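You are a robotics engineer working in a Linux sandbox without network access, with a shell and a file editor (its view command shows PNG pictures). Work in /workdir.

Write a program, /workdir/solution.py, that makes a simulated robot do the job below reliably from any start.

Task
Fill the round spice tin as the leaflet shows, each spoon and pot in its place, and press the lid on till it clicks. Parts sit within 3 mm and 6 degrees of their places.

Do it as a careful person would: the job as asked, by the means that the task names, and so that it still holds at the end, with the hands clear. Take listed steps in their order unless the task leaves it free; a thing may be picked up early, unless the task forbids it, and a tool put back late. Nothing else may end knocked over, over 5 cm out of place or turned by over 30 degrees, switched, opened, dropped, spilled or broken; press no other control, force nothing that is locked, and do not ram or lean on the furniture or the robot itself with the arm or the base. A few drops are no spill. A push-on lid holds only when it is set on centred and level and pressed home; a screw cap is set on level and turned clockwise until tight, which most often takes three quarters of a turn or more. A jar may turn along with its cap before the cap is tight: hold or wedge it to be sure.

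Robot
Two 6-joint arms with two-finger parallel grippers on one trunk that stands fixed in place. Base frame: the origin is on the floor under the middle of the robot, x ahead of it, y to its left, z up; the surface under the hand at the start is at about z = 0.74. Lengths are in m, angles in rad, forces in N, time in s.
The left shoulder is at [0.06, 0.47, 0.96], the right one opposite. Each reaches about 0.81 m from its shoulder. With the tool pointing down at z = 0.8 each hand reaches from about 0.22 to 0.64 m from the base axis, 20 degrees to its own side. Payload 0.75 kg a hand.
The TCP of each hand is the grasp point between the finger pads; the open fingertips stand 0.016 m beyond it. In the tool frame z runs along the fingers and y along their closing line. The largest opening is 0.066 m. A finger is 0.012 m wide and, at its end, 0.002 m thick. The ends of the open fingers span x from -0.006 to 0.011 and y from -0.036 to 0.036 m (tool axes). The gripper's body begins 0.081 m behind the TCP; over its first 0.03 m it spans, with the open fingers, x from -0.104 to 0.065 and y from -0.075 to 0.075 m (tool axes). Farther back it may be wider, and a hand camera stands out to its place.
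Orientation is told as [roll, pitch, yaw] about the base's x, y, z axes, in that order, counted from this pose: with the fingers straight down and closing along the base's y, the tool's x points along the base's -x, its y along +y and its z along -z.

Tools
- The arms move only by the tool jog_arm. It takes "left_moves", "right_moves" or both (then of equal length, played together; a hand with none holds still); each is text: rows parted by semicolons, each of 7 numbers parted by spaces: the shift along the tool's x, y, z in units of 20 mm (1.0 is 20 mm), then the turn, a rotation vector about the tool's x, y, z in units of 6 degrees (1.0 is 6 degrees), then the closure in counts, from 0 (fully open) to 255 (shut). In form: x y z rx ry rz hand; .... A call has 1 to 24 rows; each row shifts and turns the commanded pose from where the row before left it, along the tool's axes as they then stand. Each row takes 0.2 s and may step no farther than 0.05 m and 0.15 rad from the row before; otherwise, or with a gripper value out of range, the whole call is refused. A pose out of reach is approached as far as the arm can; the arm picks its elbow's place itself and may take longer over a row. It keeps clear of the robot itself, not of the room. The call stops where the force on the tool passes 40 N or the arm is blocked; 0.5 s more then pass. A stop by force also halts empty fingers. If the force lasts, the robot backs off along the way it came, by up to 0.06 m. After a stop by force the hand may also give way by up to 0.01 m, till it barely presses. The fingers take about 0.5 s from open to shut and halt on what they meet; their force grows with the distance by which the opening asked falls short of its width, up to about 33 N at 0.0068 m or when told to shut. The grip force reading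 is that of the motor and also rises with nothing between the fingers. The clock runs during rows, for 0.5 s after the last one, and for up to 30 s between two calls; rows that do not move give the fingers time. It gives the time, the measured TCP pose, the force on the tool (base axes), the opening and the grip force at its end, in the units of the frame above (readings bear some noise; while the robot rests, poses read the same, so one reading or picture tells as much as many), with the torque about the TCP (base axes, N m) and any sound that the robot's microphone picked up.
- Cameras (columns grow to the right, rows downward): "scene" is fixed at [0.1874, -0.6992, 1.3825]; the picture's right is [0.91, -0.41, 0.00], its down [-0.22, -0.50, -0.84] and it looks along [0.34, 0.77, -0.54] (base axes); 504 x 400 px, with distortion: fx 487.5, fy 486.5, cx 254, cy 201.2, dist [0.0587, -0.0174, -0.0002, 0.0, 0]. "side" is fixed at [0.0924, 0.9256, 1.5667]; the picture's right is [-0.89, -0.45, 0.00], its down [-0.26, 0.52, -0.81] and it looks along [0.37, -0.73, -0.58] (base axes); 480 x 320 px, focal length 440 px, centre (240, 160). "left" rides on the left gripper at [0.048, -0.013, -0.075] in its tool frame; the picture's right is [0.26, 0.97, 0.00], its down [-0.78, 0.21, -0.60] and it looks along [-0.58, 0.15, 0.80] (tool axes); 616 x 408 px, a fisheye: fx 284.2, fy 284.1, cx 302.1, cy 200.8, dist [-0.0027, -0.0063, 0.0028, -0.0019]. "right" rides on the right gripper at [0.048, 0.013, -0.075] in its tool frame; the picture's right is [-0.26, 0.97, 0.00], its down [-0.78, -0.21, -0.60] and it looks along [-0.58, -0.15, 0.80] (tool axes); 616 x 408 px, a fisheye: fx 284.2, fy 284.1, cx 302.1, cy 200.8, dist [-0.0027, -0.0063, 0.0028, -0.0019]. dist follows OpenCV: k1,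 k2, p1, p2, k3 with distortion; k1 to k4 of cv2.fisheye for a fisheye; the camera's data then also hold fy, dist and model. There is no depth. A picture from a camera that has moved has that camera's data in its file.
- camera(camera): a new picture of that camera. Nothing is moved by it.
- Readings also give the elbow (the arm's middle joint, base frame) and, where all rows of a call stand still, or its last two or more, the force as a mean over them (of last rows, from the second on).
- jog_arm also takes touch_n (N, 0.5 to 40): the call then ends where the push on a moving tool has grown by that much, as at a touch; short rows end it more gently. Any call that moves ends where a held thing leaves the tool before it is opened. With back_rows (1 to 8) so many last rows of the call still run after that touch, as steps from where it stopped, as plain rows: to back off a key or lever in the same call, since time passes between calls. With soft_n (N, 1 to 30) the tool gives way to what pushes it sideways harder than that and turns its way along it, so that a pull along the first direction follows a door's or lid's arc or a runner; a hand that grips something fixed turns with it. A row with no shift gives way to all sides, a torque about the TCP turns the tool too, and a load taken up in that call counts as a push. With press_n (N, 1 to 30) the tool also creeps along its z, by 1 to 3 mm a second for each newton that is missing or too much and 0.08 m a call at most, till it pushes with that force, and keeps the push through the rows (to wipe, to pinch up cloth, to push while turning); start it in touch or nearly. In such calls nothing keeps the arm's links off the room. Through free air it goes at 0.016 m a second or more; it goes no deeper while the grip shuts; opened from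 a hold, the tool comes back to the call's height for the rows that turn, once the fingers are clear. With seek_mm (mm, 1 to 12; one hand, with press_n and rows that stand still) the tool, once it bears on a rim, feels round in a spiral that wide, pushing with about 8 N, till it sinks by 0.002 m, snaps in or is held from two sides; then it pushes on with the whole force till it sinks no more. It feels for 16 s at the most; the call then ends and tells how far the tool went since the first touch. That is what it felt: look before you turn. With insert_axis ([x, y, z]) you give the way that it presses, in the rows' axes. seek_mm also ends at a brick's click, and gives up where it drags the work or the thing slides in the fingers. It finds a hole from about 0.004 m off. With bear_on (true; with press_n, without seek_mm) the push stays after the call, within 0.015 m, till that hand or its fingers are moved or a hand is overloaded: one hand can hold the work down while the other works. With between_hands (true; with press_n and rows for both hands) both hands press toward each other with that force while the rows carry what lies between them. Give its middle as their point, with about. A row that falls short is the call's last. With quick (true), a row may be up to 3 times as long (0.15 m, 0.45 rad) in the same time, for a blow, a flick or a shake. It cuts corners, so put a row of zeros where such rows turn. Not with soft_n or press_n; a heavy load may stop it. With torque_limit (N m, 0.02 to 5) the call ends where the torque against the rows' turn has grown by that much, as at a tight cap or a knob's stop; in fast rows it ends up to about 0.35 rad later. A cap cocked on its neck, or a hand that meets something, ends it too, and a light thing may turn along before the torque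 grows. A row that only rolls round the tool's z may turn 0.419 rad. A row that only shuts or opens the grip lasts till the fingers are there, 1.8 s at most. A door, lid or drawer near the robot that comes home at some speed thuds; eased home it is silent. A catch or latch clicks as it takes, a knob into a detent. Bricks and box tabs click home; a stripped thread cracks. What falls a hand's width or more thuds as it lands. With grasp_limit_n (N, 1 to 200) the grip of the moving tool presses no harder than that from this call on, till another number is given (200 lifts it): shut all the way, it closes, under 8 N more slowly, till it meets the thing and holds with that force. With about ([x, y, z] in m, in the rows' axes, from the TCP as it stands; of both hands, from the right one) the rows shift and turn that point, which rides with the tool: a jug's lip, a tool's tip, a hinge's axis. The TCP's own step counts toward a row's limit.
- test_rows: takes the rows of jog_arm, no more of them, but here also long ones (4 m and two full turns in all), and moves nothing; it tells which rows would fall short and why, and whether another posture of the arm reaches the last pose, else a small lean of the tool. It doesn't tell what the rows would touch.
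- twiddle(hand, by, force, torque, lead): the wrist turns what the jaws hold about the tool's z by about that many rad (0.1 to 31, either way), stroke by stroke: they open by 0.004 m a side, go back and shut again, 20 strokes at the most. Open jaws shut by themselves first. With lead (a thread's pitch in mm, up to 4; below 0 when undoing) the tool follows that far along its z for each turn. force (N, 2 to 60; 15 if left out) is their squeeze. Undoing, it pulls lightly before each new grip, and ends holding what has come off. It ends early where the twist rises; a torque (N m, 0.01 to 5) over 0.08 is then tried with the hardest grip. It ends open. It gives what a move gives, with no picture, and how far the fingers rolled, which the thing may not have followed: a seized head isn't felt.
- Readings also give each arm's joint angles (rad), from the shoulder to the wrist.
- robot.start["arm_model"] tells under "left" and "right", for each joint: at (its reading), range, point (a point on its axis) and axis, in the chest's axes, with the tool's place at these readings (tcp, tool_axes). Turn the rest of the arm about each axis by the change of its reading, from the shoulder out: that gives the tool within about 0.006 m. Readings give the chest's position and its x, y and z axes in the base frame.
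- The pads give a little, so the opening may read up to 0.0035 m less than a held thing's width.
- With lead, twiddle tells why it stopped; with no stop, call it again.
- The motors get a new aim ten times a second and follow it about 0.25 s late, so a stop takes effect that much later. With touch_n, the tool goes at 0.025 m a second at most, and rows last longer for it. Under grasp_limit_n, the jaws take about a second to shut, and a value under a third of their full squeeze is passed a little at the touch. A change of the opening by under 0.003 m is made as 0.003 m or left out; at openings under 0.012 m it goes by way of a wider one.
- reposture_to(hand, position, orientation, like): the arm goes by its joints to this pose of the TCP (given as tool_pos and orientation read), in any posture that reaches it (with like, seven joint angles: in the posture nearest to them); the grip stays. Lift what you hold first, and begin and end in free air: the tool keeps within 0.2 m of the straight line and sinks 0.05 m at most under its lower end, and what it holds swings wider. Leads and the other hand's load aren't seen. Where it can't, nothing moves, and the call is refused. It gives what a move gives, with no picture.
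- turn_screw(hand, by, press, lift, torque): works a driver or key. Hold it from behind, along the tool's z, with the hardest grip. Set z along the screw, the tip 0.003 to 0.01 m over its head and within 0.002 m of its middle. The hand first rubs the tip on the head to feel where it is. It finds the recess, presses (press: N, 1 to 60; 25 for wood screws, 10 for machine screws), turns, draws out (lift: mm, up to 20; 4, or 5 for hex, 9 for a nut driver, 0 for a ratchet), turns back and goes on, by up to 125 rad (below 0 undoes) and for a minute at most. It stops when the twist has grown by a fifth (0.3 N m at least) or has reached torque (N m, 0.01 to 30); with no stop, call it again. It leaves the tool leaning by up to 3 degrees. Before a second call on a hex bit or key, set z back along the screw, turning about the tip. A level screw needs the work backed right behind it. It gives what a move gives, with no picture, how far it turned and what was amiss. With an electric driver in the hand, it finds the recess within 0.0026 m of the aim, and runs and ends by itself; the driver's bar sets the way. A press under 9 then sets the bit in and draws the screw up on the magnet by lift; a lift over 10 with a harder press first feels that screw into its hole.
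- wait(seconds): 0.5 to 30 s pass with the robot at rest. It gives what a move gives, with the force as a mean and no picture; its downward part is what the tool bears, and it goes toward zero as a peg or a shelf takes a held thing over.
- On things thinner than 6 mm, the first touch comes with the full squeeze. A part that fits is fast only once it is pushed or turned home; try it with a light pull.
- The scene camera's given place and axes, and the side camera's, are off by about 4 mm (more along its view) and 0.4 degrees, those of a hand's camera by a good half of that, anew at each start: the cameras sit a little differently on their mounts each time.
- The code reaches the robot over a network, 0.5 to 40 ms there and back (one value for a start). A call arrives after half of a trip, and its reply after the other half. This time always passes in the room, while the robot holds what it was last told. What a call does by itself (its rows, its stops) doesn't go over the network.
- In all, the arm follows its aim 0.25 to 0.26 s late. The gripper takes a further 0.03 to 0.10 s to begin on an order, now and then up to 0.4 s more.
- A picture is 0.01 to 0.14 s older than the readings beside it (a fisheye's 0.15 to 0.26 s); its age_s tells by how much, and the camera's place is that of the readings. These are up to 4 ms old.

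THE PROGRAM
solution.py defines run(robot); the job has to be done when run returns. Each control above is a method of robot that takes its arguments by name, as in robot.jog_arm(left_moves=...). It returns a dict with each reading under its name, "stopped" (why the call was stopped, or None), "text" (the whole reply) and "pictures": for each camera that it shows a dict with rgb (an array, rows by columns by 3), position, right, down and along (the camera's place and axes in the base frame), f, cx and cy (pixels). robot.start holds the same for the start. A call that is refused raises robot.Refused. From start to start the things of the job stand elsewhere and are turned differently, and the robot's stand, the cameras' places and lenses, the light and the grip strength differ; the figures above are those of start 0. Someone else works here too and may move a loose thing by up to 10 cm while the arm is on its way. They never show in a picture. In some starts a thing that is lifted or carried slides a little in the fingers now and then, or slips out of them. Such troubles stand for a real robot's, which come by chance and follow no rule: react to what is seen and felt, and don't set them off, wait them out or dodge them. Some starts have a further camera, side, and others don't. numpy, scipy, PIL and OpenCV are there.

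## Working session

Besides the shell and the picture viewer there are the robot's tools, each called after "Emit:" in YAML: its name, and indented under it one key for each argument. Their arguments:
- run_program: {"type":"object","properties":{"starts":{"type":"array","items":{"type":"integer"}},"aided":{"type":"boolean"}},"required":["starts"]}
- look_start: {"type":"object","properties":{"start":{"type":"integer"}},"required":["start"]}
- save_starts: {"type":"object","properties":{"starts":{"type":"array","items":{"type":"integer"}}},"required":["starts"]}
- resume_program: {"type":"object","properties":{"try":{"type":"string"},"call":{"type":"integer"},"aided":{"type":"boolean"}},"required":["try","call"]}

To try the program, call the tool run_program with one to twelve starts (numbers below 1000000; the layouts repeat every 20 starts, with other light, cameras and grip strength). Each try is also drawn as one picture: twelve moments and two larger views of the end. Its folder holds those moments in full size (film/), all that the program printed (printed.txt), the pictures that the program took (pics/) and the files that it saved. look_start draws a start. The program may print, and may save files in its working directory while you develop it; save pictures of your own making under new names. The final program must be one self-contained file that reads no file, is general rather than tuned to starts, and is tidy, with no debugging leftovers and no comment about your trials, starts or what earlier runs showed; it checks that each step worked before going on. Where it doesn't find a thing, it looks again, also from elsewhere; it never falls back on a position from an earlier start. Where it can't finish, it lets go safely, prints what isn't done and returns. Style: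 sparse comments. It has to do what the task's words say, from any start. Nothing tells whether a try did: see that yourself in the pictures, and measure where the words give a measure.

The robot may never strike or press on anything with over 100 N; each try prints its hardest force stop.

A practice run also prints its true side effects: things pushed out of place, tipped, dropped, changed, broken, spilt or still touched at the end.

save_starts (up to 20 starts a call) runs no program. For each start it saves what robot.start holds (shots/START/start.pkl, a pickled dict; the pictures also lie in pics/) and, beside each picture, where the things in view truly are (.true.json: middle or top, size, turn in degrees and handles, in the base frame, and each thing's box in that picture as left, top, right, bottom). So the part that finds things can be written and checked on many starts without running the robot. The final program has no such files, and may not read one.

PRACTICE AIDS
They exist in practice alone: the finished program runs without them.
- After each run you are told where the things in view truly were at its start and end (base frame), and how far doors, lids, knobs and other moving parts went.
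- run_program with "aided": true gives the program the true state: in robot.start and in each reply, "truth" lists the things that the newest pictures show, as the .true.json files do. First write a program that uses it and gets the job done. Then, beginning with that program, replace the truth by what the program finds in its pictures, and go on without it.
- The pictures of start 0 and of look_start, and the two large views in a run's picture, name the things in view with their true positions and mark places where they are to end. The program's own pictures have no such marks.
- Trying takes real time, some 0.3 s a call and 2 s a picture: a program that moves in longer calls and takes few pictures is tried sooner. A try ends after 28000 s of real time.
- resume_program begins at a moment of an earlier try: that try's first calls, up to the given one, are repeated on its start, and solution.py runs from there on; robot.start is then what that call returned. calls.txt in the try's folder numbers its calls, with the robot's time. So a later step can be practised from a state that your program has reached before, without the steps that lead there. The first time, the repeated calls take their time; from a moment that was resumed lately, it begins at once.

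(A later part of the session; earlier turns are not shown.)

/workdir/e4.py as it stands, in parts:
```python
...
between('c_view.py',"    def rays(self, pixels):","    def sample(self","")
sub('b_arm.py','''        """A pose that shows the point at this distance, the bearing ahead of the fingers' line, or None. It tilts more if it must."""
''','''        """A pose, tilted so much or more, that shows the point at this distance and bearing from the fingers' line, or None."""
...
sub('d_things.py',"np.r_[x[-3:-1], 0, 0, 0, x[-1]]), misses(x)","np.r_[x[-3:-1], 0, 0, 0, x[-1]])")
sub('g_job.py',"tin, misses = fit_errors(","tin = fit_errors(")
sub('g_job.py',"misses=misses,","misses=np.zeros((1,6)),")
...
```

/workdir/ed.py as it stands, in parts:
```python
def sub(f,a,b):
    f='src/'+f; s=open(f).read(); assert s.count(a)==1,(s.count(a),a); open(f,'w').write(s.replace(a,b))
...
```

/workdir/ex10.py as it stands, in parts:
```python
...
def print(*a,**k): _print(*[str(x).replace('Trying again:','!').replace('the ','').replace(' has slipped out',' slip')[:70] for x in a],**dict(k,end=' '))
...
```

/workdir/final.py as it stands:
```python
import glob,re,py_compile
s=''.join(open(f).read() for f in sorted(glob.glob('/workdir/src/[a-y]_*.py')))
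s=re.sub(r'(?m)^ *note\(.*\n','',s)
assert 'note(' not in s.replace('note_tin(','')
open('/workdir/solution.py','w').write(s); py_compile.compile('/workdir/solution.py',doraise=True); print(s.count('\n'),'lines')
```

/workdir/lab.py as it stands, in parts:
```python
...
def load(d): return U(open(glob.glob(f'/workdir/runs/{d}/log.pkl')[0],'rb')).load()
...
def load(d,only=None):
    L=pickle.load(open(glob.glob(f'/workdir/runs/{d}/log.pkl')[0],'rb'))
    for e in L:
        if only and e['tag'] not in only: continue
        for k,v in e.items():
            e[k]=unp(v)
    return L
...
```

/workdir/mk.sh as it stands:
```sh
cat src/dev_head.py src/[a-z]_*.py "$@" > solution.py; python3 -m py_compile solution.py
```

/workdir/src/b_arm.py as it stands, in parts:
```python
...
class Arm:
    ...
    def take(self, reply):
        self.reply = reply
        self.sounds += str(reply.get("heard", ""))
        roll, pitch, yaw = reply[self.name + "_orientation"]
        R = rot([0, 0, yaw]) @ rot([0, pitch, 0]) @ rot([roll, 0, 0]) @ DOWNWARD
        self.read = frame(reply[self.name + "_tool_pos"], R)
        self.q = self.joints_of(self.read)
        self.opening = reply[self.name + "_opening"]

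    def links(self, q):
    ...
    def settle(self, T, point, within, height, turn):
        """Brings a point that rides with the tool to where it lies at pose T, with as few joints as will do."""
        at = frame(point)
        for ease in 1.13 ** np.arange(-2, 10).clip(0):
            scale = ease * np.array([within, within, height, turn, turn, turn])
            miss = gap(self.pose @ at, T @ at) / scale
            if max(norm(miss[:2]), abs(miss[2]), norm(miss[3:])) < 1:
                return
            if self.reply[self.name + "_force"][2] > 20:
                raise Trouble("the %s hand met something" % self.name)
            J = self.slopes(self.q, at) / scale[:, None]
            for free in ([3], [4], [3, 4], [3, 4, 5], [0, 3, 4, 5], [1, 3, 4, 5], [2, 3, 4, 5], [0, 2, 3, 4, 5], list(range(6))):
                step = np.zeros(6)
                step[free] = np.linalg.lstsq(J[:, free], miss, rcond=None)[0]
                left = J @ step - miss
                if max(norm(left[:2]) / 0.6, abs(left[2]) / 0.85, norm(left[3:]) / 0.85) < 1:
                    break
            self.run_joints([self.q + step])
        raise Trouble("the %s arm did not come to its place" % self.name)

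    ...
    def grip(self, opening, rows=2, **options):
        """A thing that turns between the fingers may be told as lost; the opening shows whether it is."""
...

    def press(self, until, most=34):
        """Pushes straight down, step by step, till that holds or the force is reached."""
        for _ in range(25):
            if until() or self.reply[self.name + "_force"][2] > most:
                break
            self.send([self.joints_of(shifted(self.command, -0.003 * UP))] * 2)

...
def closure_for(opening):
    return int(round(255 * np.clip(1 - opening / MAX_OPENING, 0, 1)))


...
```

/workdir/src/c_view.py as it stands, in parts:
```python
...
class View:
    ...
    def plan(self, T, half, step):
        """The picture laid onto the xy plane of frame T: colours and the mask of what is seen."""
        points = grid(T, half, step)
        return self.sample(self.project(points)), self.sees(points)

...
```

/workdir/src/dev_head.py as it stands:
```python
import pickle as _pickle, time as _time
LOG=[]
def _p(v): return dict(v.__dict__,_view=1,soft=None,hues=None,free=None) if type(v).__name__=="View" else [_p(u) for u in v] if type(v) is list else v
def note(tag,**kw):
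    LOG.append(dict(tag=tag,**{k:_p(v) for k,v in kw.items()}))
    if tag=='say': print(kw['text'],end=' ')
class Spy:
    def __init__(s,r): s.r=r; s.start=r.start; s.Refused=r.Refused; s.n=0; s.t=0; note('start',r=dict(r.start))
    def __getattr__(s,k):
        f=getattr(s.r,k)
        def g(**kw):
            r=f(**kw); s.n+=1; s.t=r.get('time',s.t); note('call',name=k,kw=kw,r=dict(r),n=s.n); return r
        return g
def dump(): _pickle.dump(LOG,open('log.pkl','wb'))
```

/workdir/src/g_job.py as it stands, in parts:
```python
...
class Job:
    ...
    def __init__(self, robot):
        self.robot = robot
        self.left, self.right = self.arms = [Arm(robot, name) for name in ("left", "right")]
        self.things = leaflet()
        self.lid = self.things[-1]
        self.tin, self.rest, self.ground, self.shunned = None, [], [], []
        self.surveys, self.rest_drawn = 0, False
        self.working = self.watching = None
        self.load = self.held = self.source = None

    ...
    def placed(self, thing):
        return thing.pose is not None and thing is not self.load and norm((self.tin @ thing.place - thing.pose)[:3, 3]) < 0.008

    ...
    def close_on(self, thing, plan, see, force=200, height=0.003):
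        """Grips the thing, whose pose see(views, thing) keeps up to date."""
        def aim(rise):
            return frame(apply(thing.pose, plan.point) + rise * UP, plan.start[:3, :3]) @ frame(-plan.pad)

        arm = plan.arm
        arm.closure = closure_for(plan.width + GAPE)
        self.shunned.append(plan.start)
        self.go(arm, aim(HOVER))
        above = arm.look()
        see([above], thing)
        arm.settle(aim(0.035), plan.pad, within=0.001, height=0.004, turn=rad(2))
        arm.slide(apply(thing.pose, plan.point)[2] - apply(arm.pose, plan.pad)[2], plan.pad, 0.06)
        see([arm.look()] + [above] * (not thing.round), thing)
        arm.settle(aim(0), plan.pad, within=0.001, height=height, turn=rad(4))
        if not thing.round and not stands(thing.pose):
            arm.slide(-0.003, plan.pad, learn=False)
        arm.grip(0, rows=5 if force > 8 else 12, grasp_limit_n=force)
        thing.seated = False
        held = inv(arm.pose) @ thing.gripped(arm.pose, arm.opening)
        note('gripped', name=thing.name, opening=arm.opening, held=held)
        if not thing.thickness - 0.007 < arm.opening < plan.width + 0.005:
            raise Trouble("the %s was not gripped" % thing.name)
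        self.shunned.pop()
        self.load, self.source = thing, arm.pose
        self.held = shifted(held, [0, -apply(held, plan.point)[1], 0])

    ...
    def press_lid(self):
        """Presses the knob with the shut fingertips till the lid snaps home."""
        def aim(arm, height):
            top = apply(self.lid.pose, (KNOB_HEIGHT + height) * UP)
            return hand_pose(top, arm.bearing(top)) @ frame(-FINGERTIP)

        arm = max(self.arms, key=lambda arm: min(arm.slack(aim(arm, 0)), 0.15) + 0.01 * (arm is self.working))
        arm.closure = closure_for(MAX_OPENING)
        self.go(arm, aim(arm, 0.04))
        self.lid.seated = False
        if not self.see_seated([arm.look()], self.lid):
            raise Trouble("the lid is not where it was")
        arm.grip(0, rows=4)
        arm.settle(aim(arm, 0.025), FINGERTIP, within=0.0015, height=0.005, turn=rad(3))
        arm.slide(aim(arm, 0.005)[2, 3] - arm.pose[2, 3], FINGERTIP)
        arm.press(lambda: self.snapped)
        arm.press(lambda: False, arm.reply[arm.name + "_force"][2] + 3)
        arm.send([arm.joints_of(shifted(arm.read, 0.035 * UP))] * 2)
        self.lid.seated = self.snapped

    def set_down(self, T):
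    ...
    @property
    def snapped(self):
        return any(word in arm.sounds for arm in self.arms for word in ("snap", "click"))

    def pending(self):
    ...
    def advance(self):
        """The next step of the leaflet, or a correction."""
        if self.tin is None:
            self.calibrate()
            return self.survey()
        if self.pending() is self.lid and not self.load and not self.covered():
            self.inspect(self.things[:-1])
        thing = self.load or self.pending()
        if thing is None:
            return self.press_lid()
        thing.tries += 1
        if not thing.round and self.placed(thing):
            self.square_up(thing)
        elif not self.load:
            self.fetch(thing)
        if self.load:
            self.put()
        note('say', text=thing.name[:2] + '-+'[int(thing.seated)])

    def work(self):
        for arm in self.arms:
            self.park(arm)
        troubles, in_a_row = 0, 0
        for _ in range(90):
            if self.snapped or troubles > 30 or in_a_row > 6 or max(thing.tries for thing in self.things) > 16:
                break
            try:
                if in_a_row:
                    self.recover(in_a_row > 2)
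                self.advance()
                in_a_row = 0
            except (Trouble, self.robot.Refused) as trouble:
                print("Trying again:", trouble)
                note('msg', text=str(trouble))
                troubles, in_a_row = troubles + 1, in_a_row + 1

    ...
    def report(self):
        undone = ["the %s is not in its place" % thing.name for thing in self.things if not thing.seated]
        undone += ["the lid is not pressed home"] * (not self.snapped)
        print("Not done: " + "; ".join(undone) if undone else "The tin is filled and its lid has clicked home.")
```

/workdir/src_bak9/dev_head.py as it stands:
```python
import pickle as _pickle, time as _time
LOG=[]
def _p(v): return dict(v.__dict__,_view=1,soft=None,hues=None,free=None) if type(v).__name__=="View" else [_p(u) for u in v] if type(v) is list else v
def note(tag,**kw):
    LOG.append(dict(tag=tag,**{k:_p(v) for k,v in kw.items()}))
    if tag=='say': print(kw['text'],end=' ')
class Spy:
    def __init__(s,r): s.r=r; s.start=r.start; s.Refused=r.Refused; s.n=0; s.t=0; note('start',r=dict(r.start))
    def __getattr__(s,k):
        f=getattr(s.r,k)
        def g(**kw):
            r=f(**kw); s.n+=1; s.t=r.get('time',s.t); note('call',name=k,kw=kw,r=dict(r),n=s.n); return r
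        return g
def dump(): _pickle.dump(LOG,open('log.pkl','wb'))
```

```bash
cd /workdir && cp -r src src_bak10 && python3 - <<'EOF'
from ed import *
sub('g_job.py','''        self.surveys, self.rest_drawn = 0, False
''','''        self.surveys, self.rest_drawn, self.closed = 0, False, False
''')
sub('g_job.py','''        arm.closure = closure_for(plan.width + GAPE)
        self.shunned.append(plan.start)
''','''        arm.closure = closure_for(plan.width + GAPE)
        self.left.sounds = self.right.sounds = ""
        self.shunned.append(plan.start)
''')
sub('g_job.py','''        """Presses the knob with the shut fingertips till the lid snaps home."""''',
'''        """Presses the knob with the shut fingertips till the lid snaps home; firmly if it has snapped before."""''')
sub('g_job.py','''        arm.press(lambda: self.snapped)
        arm.press(lambda: False, arm.reply[arm.name + "_force"][2] + 3)
''','''        snaps = self.snaps
        arm.press(lambda: self.snaps > snaps)
        firmer = arm.push + 3
        arm.press(lambda: arm.push > firmer)
''')
sub('g_job.py','''        self.lid.seated = self.snapped
''','''        self.lid.seated = self.closed = self.snaps > 0
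''')
sub('g_job.py','''    def snapped(self):
        return any(word in arm.sounds for arm in self.arms for word in ("snap", "click"))
''','''    def snaps(self):
        """How many were heard since the last grip."""
        return sum(arm.sounds.count(word) for arm in self.arms for word in ("snap", "click"))
''')
sub('g_job.py','''        if thing is None:
            return self.press_lid()
''','''        if thing is None or self.snaps and self.placed(self.lid):
            return self.press_lid()
''')
sub('g_job.py','''            if self.snapped or troubles''','''            if self.closed or troubles''')
sub('g_job.py','''(not self.snapped)''','''(not self.closed)''')
sub('b_arm.py','''    def press(self, until, most=34):
        """Pushes straight down, step by step, till that holds or the force is reached."""
        for _ in range(25):
            if until() or self.reply[self.name + "_force"][2] > most:
''','''    def press(self, until):
        """Pushes straight down, step by step, till that holds or the push is firm."""
        for _ in range(25):
            if until() or self.push > 32:
''')
sub('b_arm.py','''            if self.reply[self.name + "_force"][2] > 20:''','''            if self.push > 20:''')
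sub('b_arm.py','''        self.opening = reply[self.name + "_opening"]
''','''        self.opening, self.push = reply[self.name + "_opening"], reply[self.name + "_force"][2]
''')
EOF
grep -n "snapped\|\.press(" src/*.py ex8.py ex10.py; python3 final.py; python3 -c "import solution"; cat an99.py; cat ex8.py
```

```text
src/g_job.py:467:        """Presses the knob with the shut fingertips till the lid snaps home; firmly if it has snapped before."""
src/g_job.py:482:        arm.press(lambda: self.snaps > snaps)
src/g_job.py:484:        arm.press(lambda: arm.push > firmer)
1975 lines
from lv import *
run=sys.argv[1]
try: L=load(run,['x'])
except Exception: sys.exit()
N=max([e['n'] for e in L if e['tag']=='call'] or [0]); z=None; out=[]; lastd=None
for e in L:
    if e['tag']=='down' and e['name']=='lid': out.append('down%.1f'%(1e3*e['miss'][2]))
    if e['tag']=='call':
        r=e['r']
        if r.get('heard'):
            h='left' if 'left_moves' in e['kw'] else 'right'; out.append('%d:%s F%.0f op%.0f'%(e['n']-N,str(r['heard'])[:40],r[h+'_force'][2],1e3*r[h+'_opening']))
print(run,out)


_run=run
def run(robot):
    try: _run(Spy(robot))
    finally: dump()
```

```bash
cd /workdir && cat > an100.py <<'EOF'
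from lv import *
run=sys.argv[1]
L=load(run,['x'])
C=[e for e in L if e['tag']=='call']
out=[]
for e in C[-22:]:
    r=e['r']
    if 'left_moves' in e['kw'] or 'right_moves' in e['kw']:
        h='left' if 'left_moves' in e['kw'] else 'right'
        out.append('%.0f%s'%(r[h+'_force'][2],'*' if r.get('heard') else ''))
print(run,' '.join(out))
EOF
for s in 75 76 77 78 79 80 81 82 83 84; do python3 an100.py 036_start$s; done; sh mk.sh ex8.py
```

```text
036_start75 3 3 1 1 2 3 7 13 13 19* 22 22 -4 4 3
036_start76 3 3 3 4 2 2 2 3 11 14 16* 21 -4 3 3
036_start77 4 5 4 3 1 1 2 4 9 13 14* 22 -5 4 3
036_start78 4 4 3 3 1 2 4 7 13 18* 20 23 -5 3 3
036_start79 3 4 2 1 1 0 2 7 13 18* 20 23 -3 3 2
036_start80 4 3 4 3 2 1 3 6 12 13 13* 20 -3 3 3
036_start81 3 4 2 3 3 2 6 10 13 15 18* 23 -5 3 2
036_start82 4 4 4 4 2 2 3 3 7 11 13* 19 -6 3 3
036_start83 3 2 2 2 2 3 2 6 9 12 15* 23 -4 3 3
036_start84 3 4 3 2 2 3 2 6 11 13 16* 23 -4 3 4
```

Emit:
run_program:
  starts: [114,85,86,87]
  aided: false

```text
start 114: the program ran to its end; ended at 1010 s after 607 calls; force stops 0; side effects: none; picture: runs/040_start114/film.png
truly, at the start (base frame, m): spice tin middle [0.386, -0.137, 0.762], turned -92.0 degrees; salt pot middle [0.405, 0.143, 0.767], turned 70.0 degrees; chilli pot middle [0.497, 0.055, 0.767], turned 92.0 degrees; turmeric pot middle [0.303, 0.116, 0.767], turned 113.0 degrees; cardamom pot middle [0.31, 0.039, 0.767], turned 90.0 degrees; cumin pot middle [0.562, 0.139, 0.767], turned 101.0 degrees; pepper pot middle [0.397, 0.034, 0.767], turned 67.0 degrees; coriander pot middle [0.485, 0.125, 0.767], turned 90.0 degrees; spice spoon middle [0.644, 0.148, 0.779], turned -79.0 degrees; spice spoon middle [0.657, 0.079, 0.779], turned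 -79.0 degrees; spice tin lid middle [0.642, -0.106, 0.772], turned 87.0 degrees; mister pump middle [0.409, 0.215, 0.817], turned -90.0 degrees; mister cap middle [0.33, 0.225, 0.765], turned 90.0 degrees; kulfi cone middle [0.426, -0.319, 0.764], turned -90.0 degrees; cone lid middle [0.317, -0.33, 0.75], turned 90.0 degrees; spray button middle [0.33, 0.288, 0.756], turned -90.0 degrees
truly, at the end (base frame, m): spice tin middle [0.391, -0.136, 0.762], turned -92.0 degrees; salt pot middle [0.39, -0.135, 0.771], turned -61.0 degrees; chilli pot middle [0.389, -0.2, 0.771], turned 16.0 degrees; turmeric pot middle [0.445, -0.169, 0.771], turned -38.0 degrees; cardamom pot middle [0.446, -0.105, 0.771], turned -43.0 degrees; cumin pot middle [0.392, -0.072, 0.771], turned -20.0 degrees; pepper pot middle [0.336, -0.102, 0.771], turned 107.0 degrees; coriander pot middle [0.334, -0.167, 0.771], turned -98.0 degrees; spice spoon middle [0.351, -0.202, 0.775], turned -92.0 degrees; spice spoon middle [0.313, -0.134, 0.775], turned -90.0 degrees; spice tin lid middle [0.391, -0.136, 0.806], turned 16.0 degrees; mister pump middle [0.409, 0.215, 0.817], turned -90.0 degrees; mister bottle middle [0.39, 0.362, 0.81], turned -90.0 degrees; spray button middle [0.33, 0.288, 0.756], turned -90.0 degrees; kulfi cone middle [0.426, -0.319, 0.764], turned -90.0 degrees; cone lid middle [0.317, -0.33, 0.75], turned 90.0 degrees
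sp- sp+ sp+ sa+ ca+ tu+ ch- ch+ co- co+ pe+ cu+ li+ The tin is filled and its lid has clicked home.

start 85: the program ran to its end; ended at 1128 s after 671 calls; force stops 0; side effects: none; picture: runs/040_start85/film.png
truly, at the start (base frame, m): spice tin middle [0.391, -0.125, 0.762], turned -93.0 degrees; salt pot middle [0.403, 0.143, 0.767], turned 106.0 degrees; chilli pot middle [0.524, 0.029, 0.767], turned 75.0 degrees; turmeric pot middle [0.312, 0.139, 0.767], turned 79.0 degrees; cardamom pot middle [0.319, 0.028, 0.767], turned 117.0 degrees; cumin pot middle [0.554, 0.142, 0.767], turned 95.0 degrees; pepper pot middle [0.406, 0.059, 0.767], turned 74.0 degrees; coriander pot middle [0.48, 0.141, 0.767], turned 77.0 degrees; spice spoon middle [0.685, 0.141, 0.779], turned -95.0 degrees; spice spoon middle [0.68, 0.071, 0.779], turned -95.0 degrees; spice tin lid middle [0.649, -0.136, 0.772], turned 91.0 degrees; mister pump middle [0.409, 0.215, 0.817], turned -90.0 degrees; kulfi cone middle [0.426, -0.319, 0.764], turned -90.0 degrees; cone lid middle [0.317, -0.33, 0.75], turned 90.0 degrees; mister cap middle [0.33, 0.225, 0.765], turned 90.0 degrees; cone rest middle [0.425, -0.355, 0.746], turned -90.0 degrees
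truly, at the end (base frame, m): spice tin middle [0.393, -0.124, 0.762], turned -92.0 degrees; salt pot middle [0.393, -0.123, 0.771], turned -29.0 degrees; chilli pot middle [0.39, -0.188, 0.771], turned -132.0 degrees; turmeric pot middle [0.447, -0.157, 0.771], turned -83.0 degrees; cardamom pot middle [0.45, -0.093, 0.771], turned -5.0 degrees; cumin pot middle [0.395, -0.059, 0.771], turned -27.0 degrees; pepper pot middle [0.339, -0.089, 0.771], turned 70.0 degrees; coriander pot middle [0.335, -0.154, 0.771], turned 64.0 degrees; spice spoon middle [0.352, -0.189, 0.775], turned -92.0 degrees; spice spoon middle [0.316, -0.121, 0.775], turned -92.0 degrees; spice tin lid middle [0.393, -0.124, 0.806], turned 39.0 degrees; mister pump middle [0.409, 0.215, 0.817], turned -90.0 degrees; mister bottle middle [0.39, 0.362, 0.81], turned -90.0 degrees; spray button middle [0.33, 0.288, 0.756], turned -90.0 degrees; kulfi cone middle [0.426, -0.319, 0.764], turned -90.0 degrees; cone lid middle [0.317, -0.33, 0.75], turned 90.0 degrees
sp- sp+ sp- sp+ sa+ ca+ tu+ ch- ch+ co- co+ pe+ cu+ sp+ li+ The tin is filled and its lid has clicked home.

start 86: the program ran to its end; ended at 1186 s after 691 calls; force stops 0; side effects: none; picture: runs/040_start86/film.png
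truly, at the start (base frame, m): spice tin middle [0.404, -0.112, 0.762], turned -98.0 degrees; salt pot middle [0.41, 0.126, 0.767], turned 97.0 degrees; chilli pot middle [0.486, 0.053, 0.767], turned 102.0 degrees; turmeric pot middle [0.331, 0.135, 0.767], turned 98.0 degrees; cardamom pot middle [0.318, 0.048, 0.767], turned 107.0 degrees; cumin pot middle [0.561, 0.116, 0.767], turned 84.0 degrees; pepper pot middle [0.404, 0.045, 0.767], turned 94.0 degrees; coriander pot middle [0.484, 0.142, 0.767], turned 88.0 degrees; spice spoon middle [0.677, 0.136, 0.779], turned -106.0 degrees; spice spoon middle [0.658, 0.068, 0.779], turned -106.0 degrees; spice tin lid middle [0.641, -0.12, 0.772], turned 88.0 degrees; kulfi cone middle [0.426, -0.319, 0.764], turned -90.0 degrees; cone lid middle [0.317, -0.33, 0.75], turned 90.0 degrees; cone rest middle [0.425, -0.355, 0.746], turned -90.0 degrees; duster middle [0.533, 0.616, 0.76], its own corners [[0.491, 0.579, 0.744], [0.447, 0.636, 0.756], [0.622, 0.639, 0.744], [0.596, 0.58, 0.745]], 24% lying open; blue tape gun middle [0.469, 0.883, 0.769], turned 0.0 degrees
truly, at the end (base frame, m): spice tin middle [0.403, -0.11, 0.762], turned -98.0 degrees; salt pot middle [0.404, -0.111, 0.771], turned -32.0 degrees; chilli pot middle [0.394, -0.174, 0.771], turned -161.0 degrees; turmeric pot middle [0.454, -0.149, 0.771], turned -49.0 degrees; cardamom pot middle [0.463, -0.087, 0.771], turned -8.0 degrees; cumin pot middle [0.412, -0.047, 0.771], turned -35.0 degrees; pepper pot middle [0.352, -0.07, 0.771], turned 66.0 degrees; coriander pot middle [0.343, -0.134, 0.771], turned -120.0 degrees; spice spoon middle [0.355, -0.172, 0.775], turned -99.0 degrees; spice spoon middle [0.327, -0.1, 0.775], turned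 -99.0 degrees; spice tin lid middle [0.403, -0.11, 0.806], turned 40.0 degrees; mister pump middle [0.409, 0.215, 0.817], turned -90.0 degrees; mister bottle middle [0.39, 0.362, 0.81], turned -90.0 degrees; cone lid middle [0.317, -0.33, 0.75], turned 90.0 degrees; kulfi cone middle [0.426, -0.319, 0.764], turned -90.0 degrees; spray button middle [0.33, 0.288, 0.756], turned -90.0 degrees
sp- sp- sp+ sp- sp- sp- sp- sp+ sa+ ca+ tu+ ch- ch+ co- co+ pe+ cu+ li+ The tin is filled and its lid has clicked home.

start 87: the program ran to its end; ended at 1046 s after 633 calls; force stops 0; side effects: none; picture: runs/040_start87/film.png
truly, at the start (base frame, m): spice tin middle [0.403, -0.106, 0.762], turned -94.0 degrees; salt pot middle [0.396, 0.147, 0.767], turned 85.0 degrees; chilli pot middle [0.51, 0.045, 0.767], turned 100.0 degrees; turmeric pot middle [0.303, 0.118, 0.767], turned 88.0 degrees; cardamom pot middle [0.316, 0.044, 0.767], turned 92.0 degrees; cumin pot middle [0.558, 0.146, 0.767], turned 99.0 degrees; pepper pot middle [0.408, 0.053, 0.767], turned 85.0 degrees; coriander pot middle [0.479, 0.123, 0.767], turned 97.0 degrees; spice spoon middle [0.653, 0.136, 0.779], turned -78.0 degrees; spice spoon middle [0.668, 0.068, 0.779], turned -78.0 degrees; spice tin lid middle [0.642, -0.107, 0.772], turned 90.0 degrees; mister pump middle [0.409, 0.215, 0.817], turned -90.0 degrees; mister cap middle [0.33, 0.225, 0.765], turned 90.0 degrees; kulfi cone middle [0.426, -0.319, 0.764], turned -90.0 degrees; cone lid middle [0.317, -0.33, 0.75], turned 90.0 degrees; spray button middle [0.33, 0.288, 0.756], turned -90.0 degrees
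truly, at the end (base frame, m): spice tin middle [0.405, -0.104, 0.762], turned -94.0 degrees; salt pot middle [0.405, -0.104, 0.771], turned -59.0 degrees; chilli pot middle [0.4, -0.168, 0.771], turned -116.0 degrees; turmeric pot middle [0.459, -0.14, 0.771], turned -75.0 degrees; cardamom pot middle [0.463, -0.076, 0.771], turned -28.0 degrees; cumin pot middle [0.41, -0.039, 0.771], turned -26.0 degrees; pepper pot middle [0.352, -0.067, 0.771], turned 60.0 degrees; coriander pot middle [0.347, -0.132, 0.771], turned -84.0 degrees; spice spoon middle [0.361, -0.168, 0.775], turned -94.0 degrees; spice spoon middle [0.327, -0.097, 0.775], turned -94.0 degrees; spice tin lid middle [0.405, -0.104, 0.806], turned 37.0 degrees; mister pump middle [0.409, 0.215, 0.817], turned -90.0 degrees; mister bottle middle [0.39, 0.362, 0.81], turned -90.0 degrees; spray button middle [0.33, 0.288, 0.756], turned -90.0 degrees; kulfi cone middle [0.426, -0.319, 0.764], turned -90.0 degrees; cone lid middle [0.317, -0.33, 0.75], turned 90.0 degrees
sp- sp+ sp+ sa+ ca+ tu+ ch- ch+ co- co+ pe+ cu+ li+ The tin is filled and its lid has clicked home.
```

```bash
cd /workdir && cat judge.py; python3 judge.py 036; grep -n "def sits" -A14 src/*.py; cat ex10.py
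```

```text
from lab import *
np.set_printoptions(precision=1)
for d in sorted(glob.glob('runs/%s*'%sys.argv[1])):
    d=d[5:]; L=load(d); TR=[e['r']['truth'] for e in L if e['tag']=='call' and e['r'].get('truth')]
    TR=[T for T in TR if sum(t['name']=='spice spoon' for t in T)==2 and any(t['name']=='spice tin' for t in T)][-1]
    tin=[t for t in TR if t['name']=='spice tin'][0]; T=upright([*tin['centre'][:2],TABLE],rad(tin['yaw'])); out=''
    for t in TR:
        if t['name']=='spice spoon':
            p=apply(inv(T),t['centre']); out+=' sp %.1fmm y%d t%d'%(1e3*norm(SOCKETS[:,:2]-p[:2],axis=1).min(),t['yaw']-tin['yaw'],t['tilt'])
    P=[(1e3*norm(RINGS[:,:2]-apply(inv(T),t['centre'])[:2],axis=1).min(),t['tilt']) for t in TR if t['name'].endswith(' pot')]
    print(d,out,'pots',np.max(P,0),[e['text'] for e in L if e['tag']=='msg' and e['text'][:4] in('stem','tin ')])
036_start75  sp 1.1mm y1 t0 sp 0.5mm y-1 t0 pots [1.8 0. ] ['tin again [-0.2  0.  -0.1]', 'stem [-3.1  1.1]', 'stem [1.7 1. ]', 'stem [0.1 1.5]']
036_start76  sp 1.1mm y-1 t0 sp 1.2mm y-1 t0 pots [1.4 0. ] ['tin again [-0.1  0.6 -0.1]', 'stem [-0.3  1.2]', 'stem [-3.8  3. ]', 'stem [-4.   0.6]']
036_start77  sp 1.2mm y1 t0 sp 1.8mm y1 t0 pots [1.3 0. ] ['tin again [-0.2 -0.6  0.7]', 'stem [ 1.7 -1.9]', 'stem [1.5 0.8]', 'stem [3.5 4.1]']
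036_start78  sp 1.0mm y0 t0 sp 2.1mm y0 t0 pots [1.6 0. ] ['tin again [ 0.3  0.4 -0.3]', 'stem [0.9 0.5]', 'stem [1.5 0.1]', 'stem [-2.4 -1.3]', 'stem [0.6 1.2]']
036_start79  sp 1.5mm y0 t0 sp 1.9mm y-1 t0 pots [1.8 0. ] ['tin again [ 0.2 -0.1 -0.1]', 'stem [-0.9  0.6]', 'stem [1.4 0.6]', 'stem [ 2.3 -1.5]']
036_start80  sp 1.0mm y-1 t0 sp 2.2mm y0 t0 pots [1.8 0. ] ['tin again [ 0.4 -0.3 -0.2]', 'stem [-0.2  0.4]', 'stem [0.7 0.7]', 'stem [0.8 1.8]']
036_start81  sp 1.1mm y-2 t0 sp 1.0mm y0 t0 pots [1.5 0. ] ['tin again [-0.3 -0.1 -0.2]', 'stem [ 1.  -0.6]', 'stem [-2.1  0.7]']
036_start82  sp 1.2mm y-1 t0 sp 1.3mm y1 t0 pots [1.2 0. ] ['tin again [0.1 0.4 0. ]', 'stem [-3.4 -1.3]', 'stem [0.1 0.7]', 'stem [3.3 4.3]', 'stem [-2.7  2.6]']
036_start83  sp 1.4mm y-1 t0 sp 2.2mm y-2 t0 pots [1.2 0. ] ['tin again [-0.3 -0.1  0.5]', 'stem [ 0.1 -0.5]', 'stem [0.2 1.8]', 'stem [-3.9  4.9]']
036_start84  sp 0.4mm y0 t0 sp 0.9mm y0 t0 pots [1.4 0. ] ['tin again [ 0.1 -0.1  0.3]', 'stem [-2.2 -0.7]', 'stem [-0.4  4.2]', 'stem [3.1 0.4]', 'stem [ 0.8 -0.1]']
src/e_things.py:173:    def sits(self, tin):
src/e_things.py-174-        miss = gap(tin @ self.place @ frame(self.grip_point / 2), self.pose @ frame(self.grip_point / 2))
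src/e_things.py-175-        note('sits', name=self.name, miss=miss)
src/e_things.py-176-        square = self.round or abs(miss[5]) < rad(4)
src/e_things.py-177-        return norm(miss[:2]) < 0.003 and abs(miss[2]) < 0.005 and norm(miss[3:5]) < rad(3.5) and square
src/e_things.py-178-
src/e_things.py-179-
src/e_things.py-180-class Pot(Thing):
src/e_things.py-181-    solids = [(0, 0, 0.0253, 0.054)]
src/e_things.py-182-    width, thickness, release, grip_height, entry, drop = 0.0506, 0.0506, 0.057, 0.046, RING_HEIGHT - FLOOR, 0.001
src/e_things.py-183-    reaches, least_share, least_count, least_likeness = (7, 4, 3, 2), 0.45, 30, 0.9
src/e_things.py-184-    middle, leans, bearings, least_evidence = 0.027 * UP, rad(np.arange(0, 181, 12)), 30, 0.45
src/e_things.py-185-    levels, floors = np.arange(0.026, 0.12, 0.012), [0.002, 0.012, 0.056]
src/e_things.py-186-
src/e_things.py-187-    def __init__(self, name, ring, tint):


_run=run; _put=Job.put; _print=print
def print(*a,**k): _print(*[str(x).replace('Trying again:','!').replace('the ','').replace(' has slipped out',' slip')[:70] for x in a],**dict(k,end=' '))
def _drop(j):
    th,arm=j.load,j.working; i=j.things.index(th)
    if i not in PICK: return _put(j)
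    PICK.remove(i); where=int(RNG.integers(0,9))
    end=j.tin@th.place@upright(np.zeros(3),best_turn(arm,j.scene(th),th,j.held,j.tin@th.place))@inv(j.held)
    arm.slide(.025,j.held[:3,3],.06)
    arm.swing(*carry_path(arm,arm.pose,end,CLEAR_HEIGHT+th.grip_height+.025*(th is j.lid))[:where+1])
    if th.round and th is not j.lid and where<6:
        T=nudged(arm.pose,np.r_[0,0,0,arm.pose[:3,1]*rad(RNG.uniform(25,45))*(1 if tilt_of(arm.pose)>.3 else -1)])
        if arm.slack(T)>0: arm.swing(T)
    arm.grip(arm.opening+.008,rows=6); arm.swing(arm.raised(arm.pose,arm.pose[2,3]+.06)); arm.grip(0,rows=4); note('msg',text='DROP %s %d'%(th.name,where)); j.check_grip()
Job.put=_drop
def run(robot):
    global RNG,PICK
    RNG=np.random.default_rng(int(1e6*abs(robot.start['left_tool_pos'][0]+robot.start['right_tool_pos'][2]*1.37)))
    PICK=[int(RNG.integers(0,2))]*(RNG.uniform()<SPOON)+list(RNG.choice(np.arange(2,9),POTS,replace=False))+[9]*(RNG.uniform()<LID)
    try: _run(Spy(robot))
    finally: dump()
SPOON,POTS,LID=0,2,.5
```

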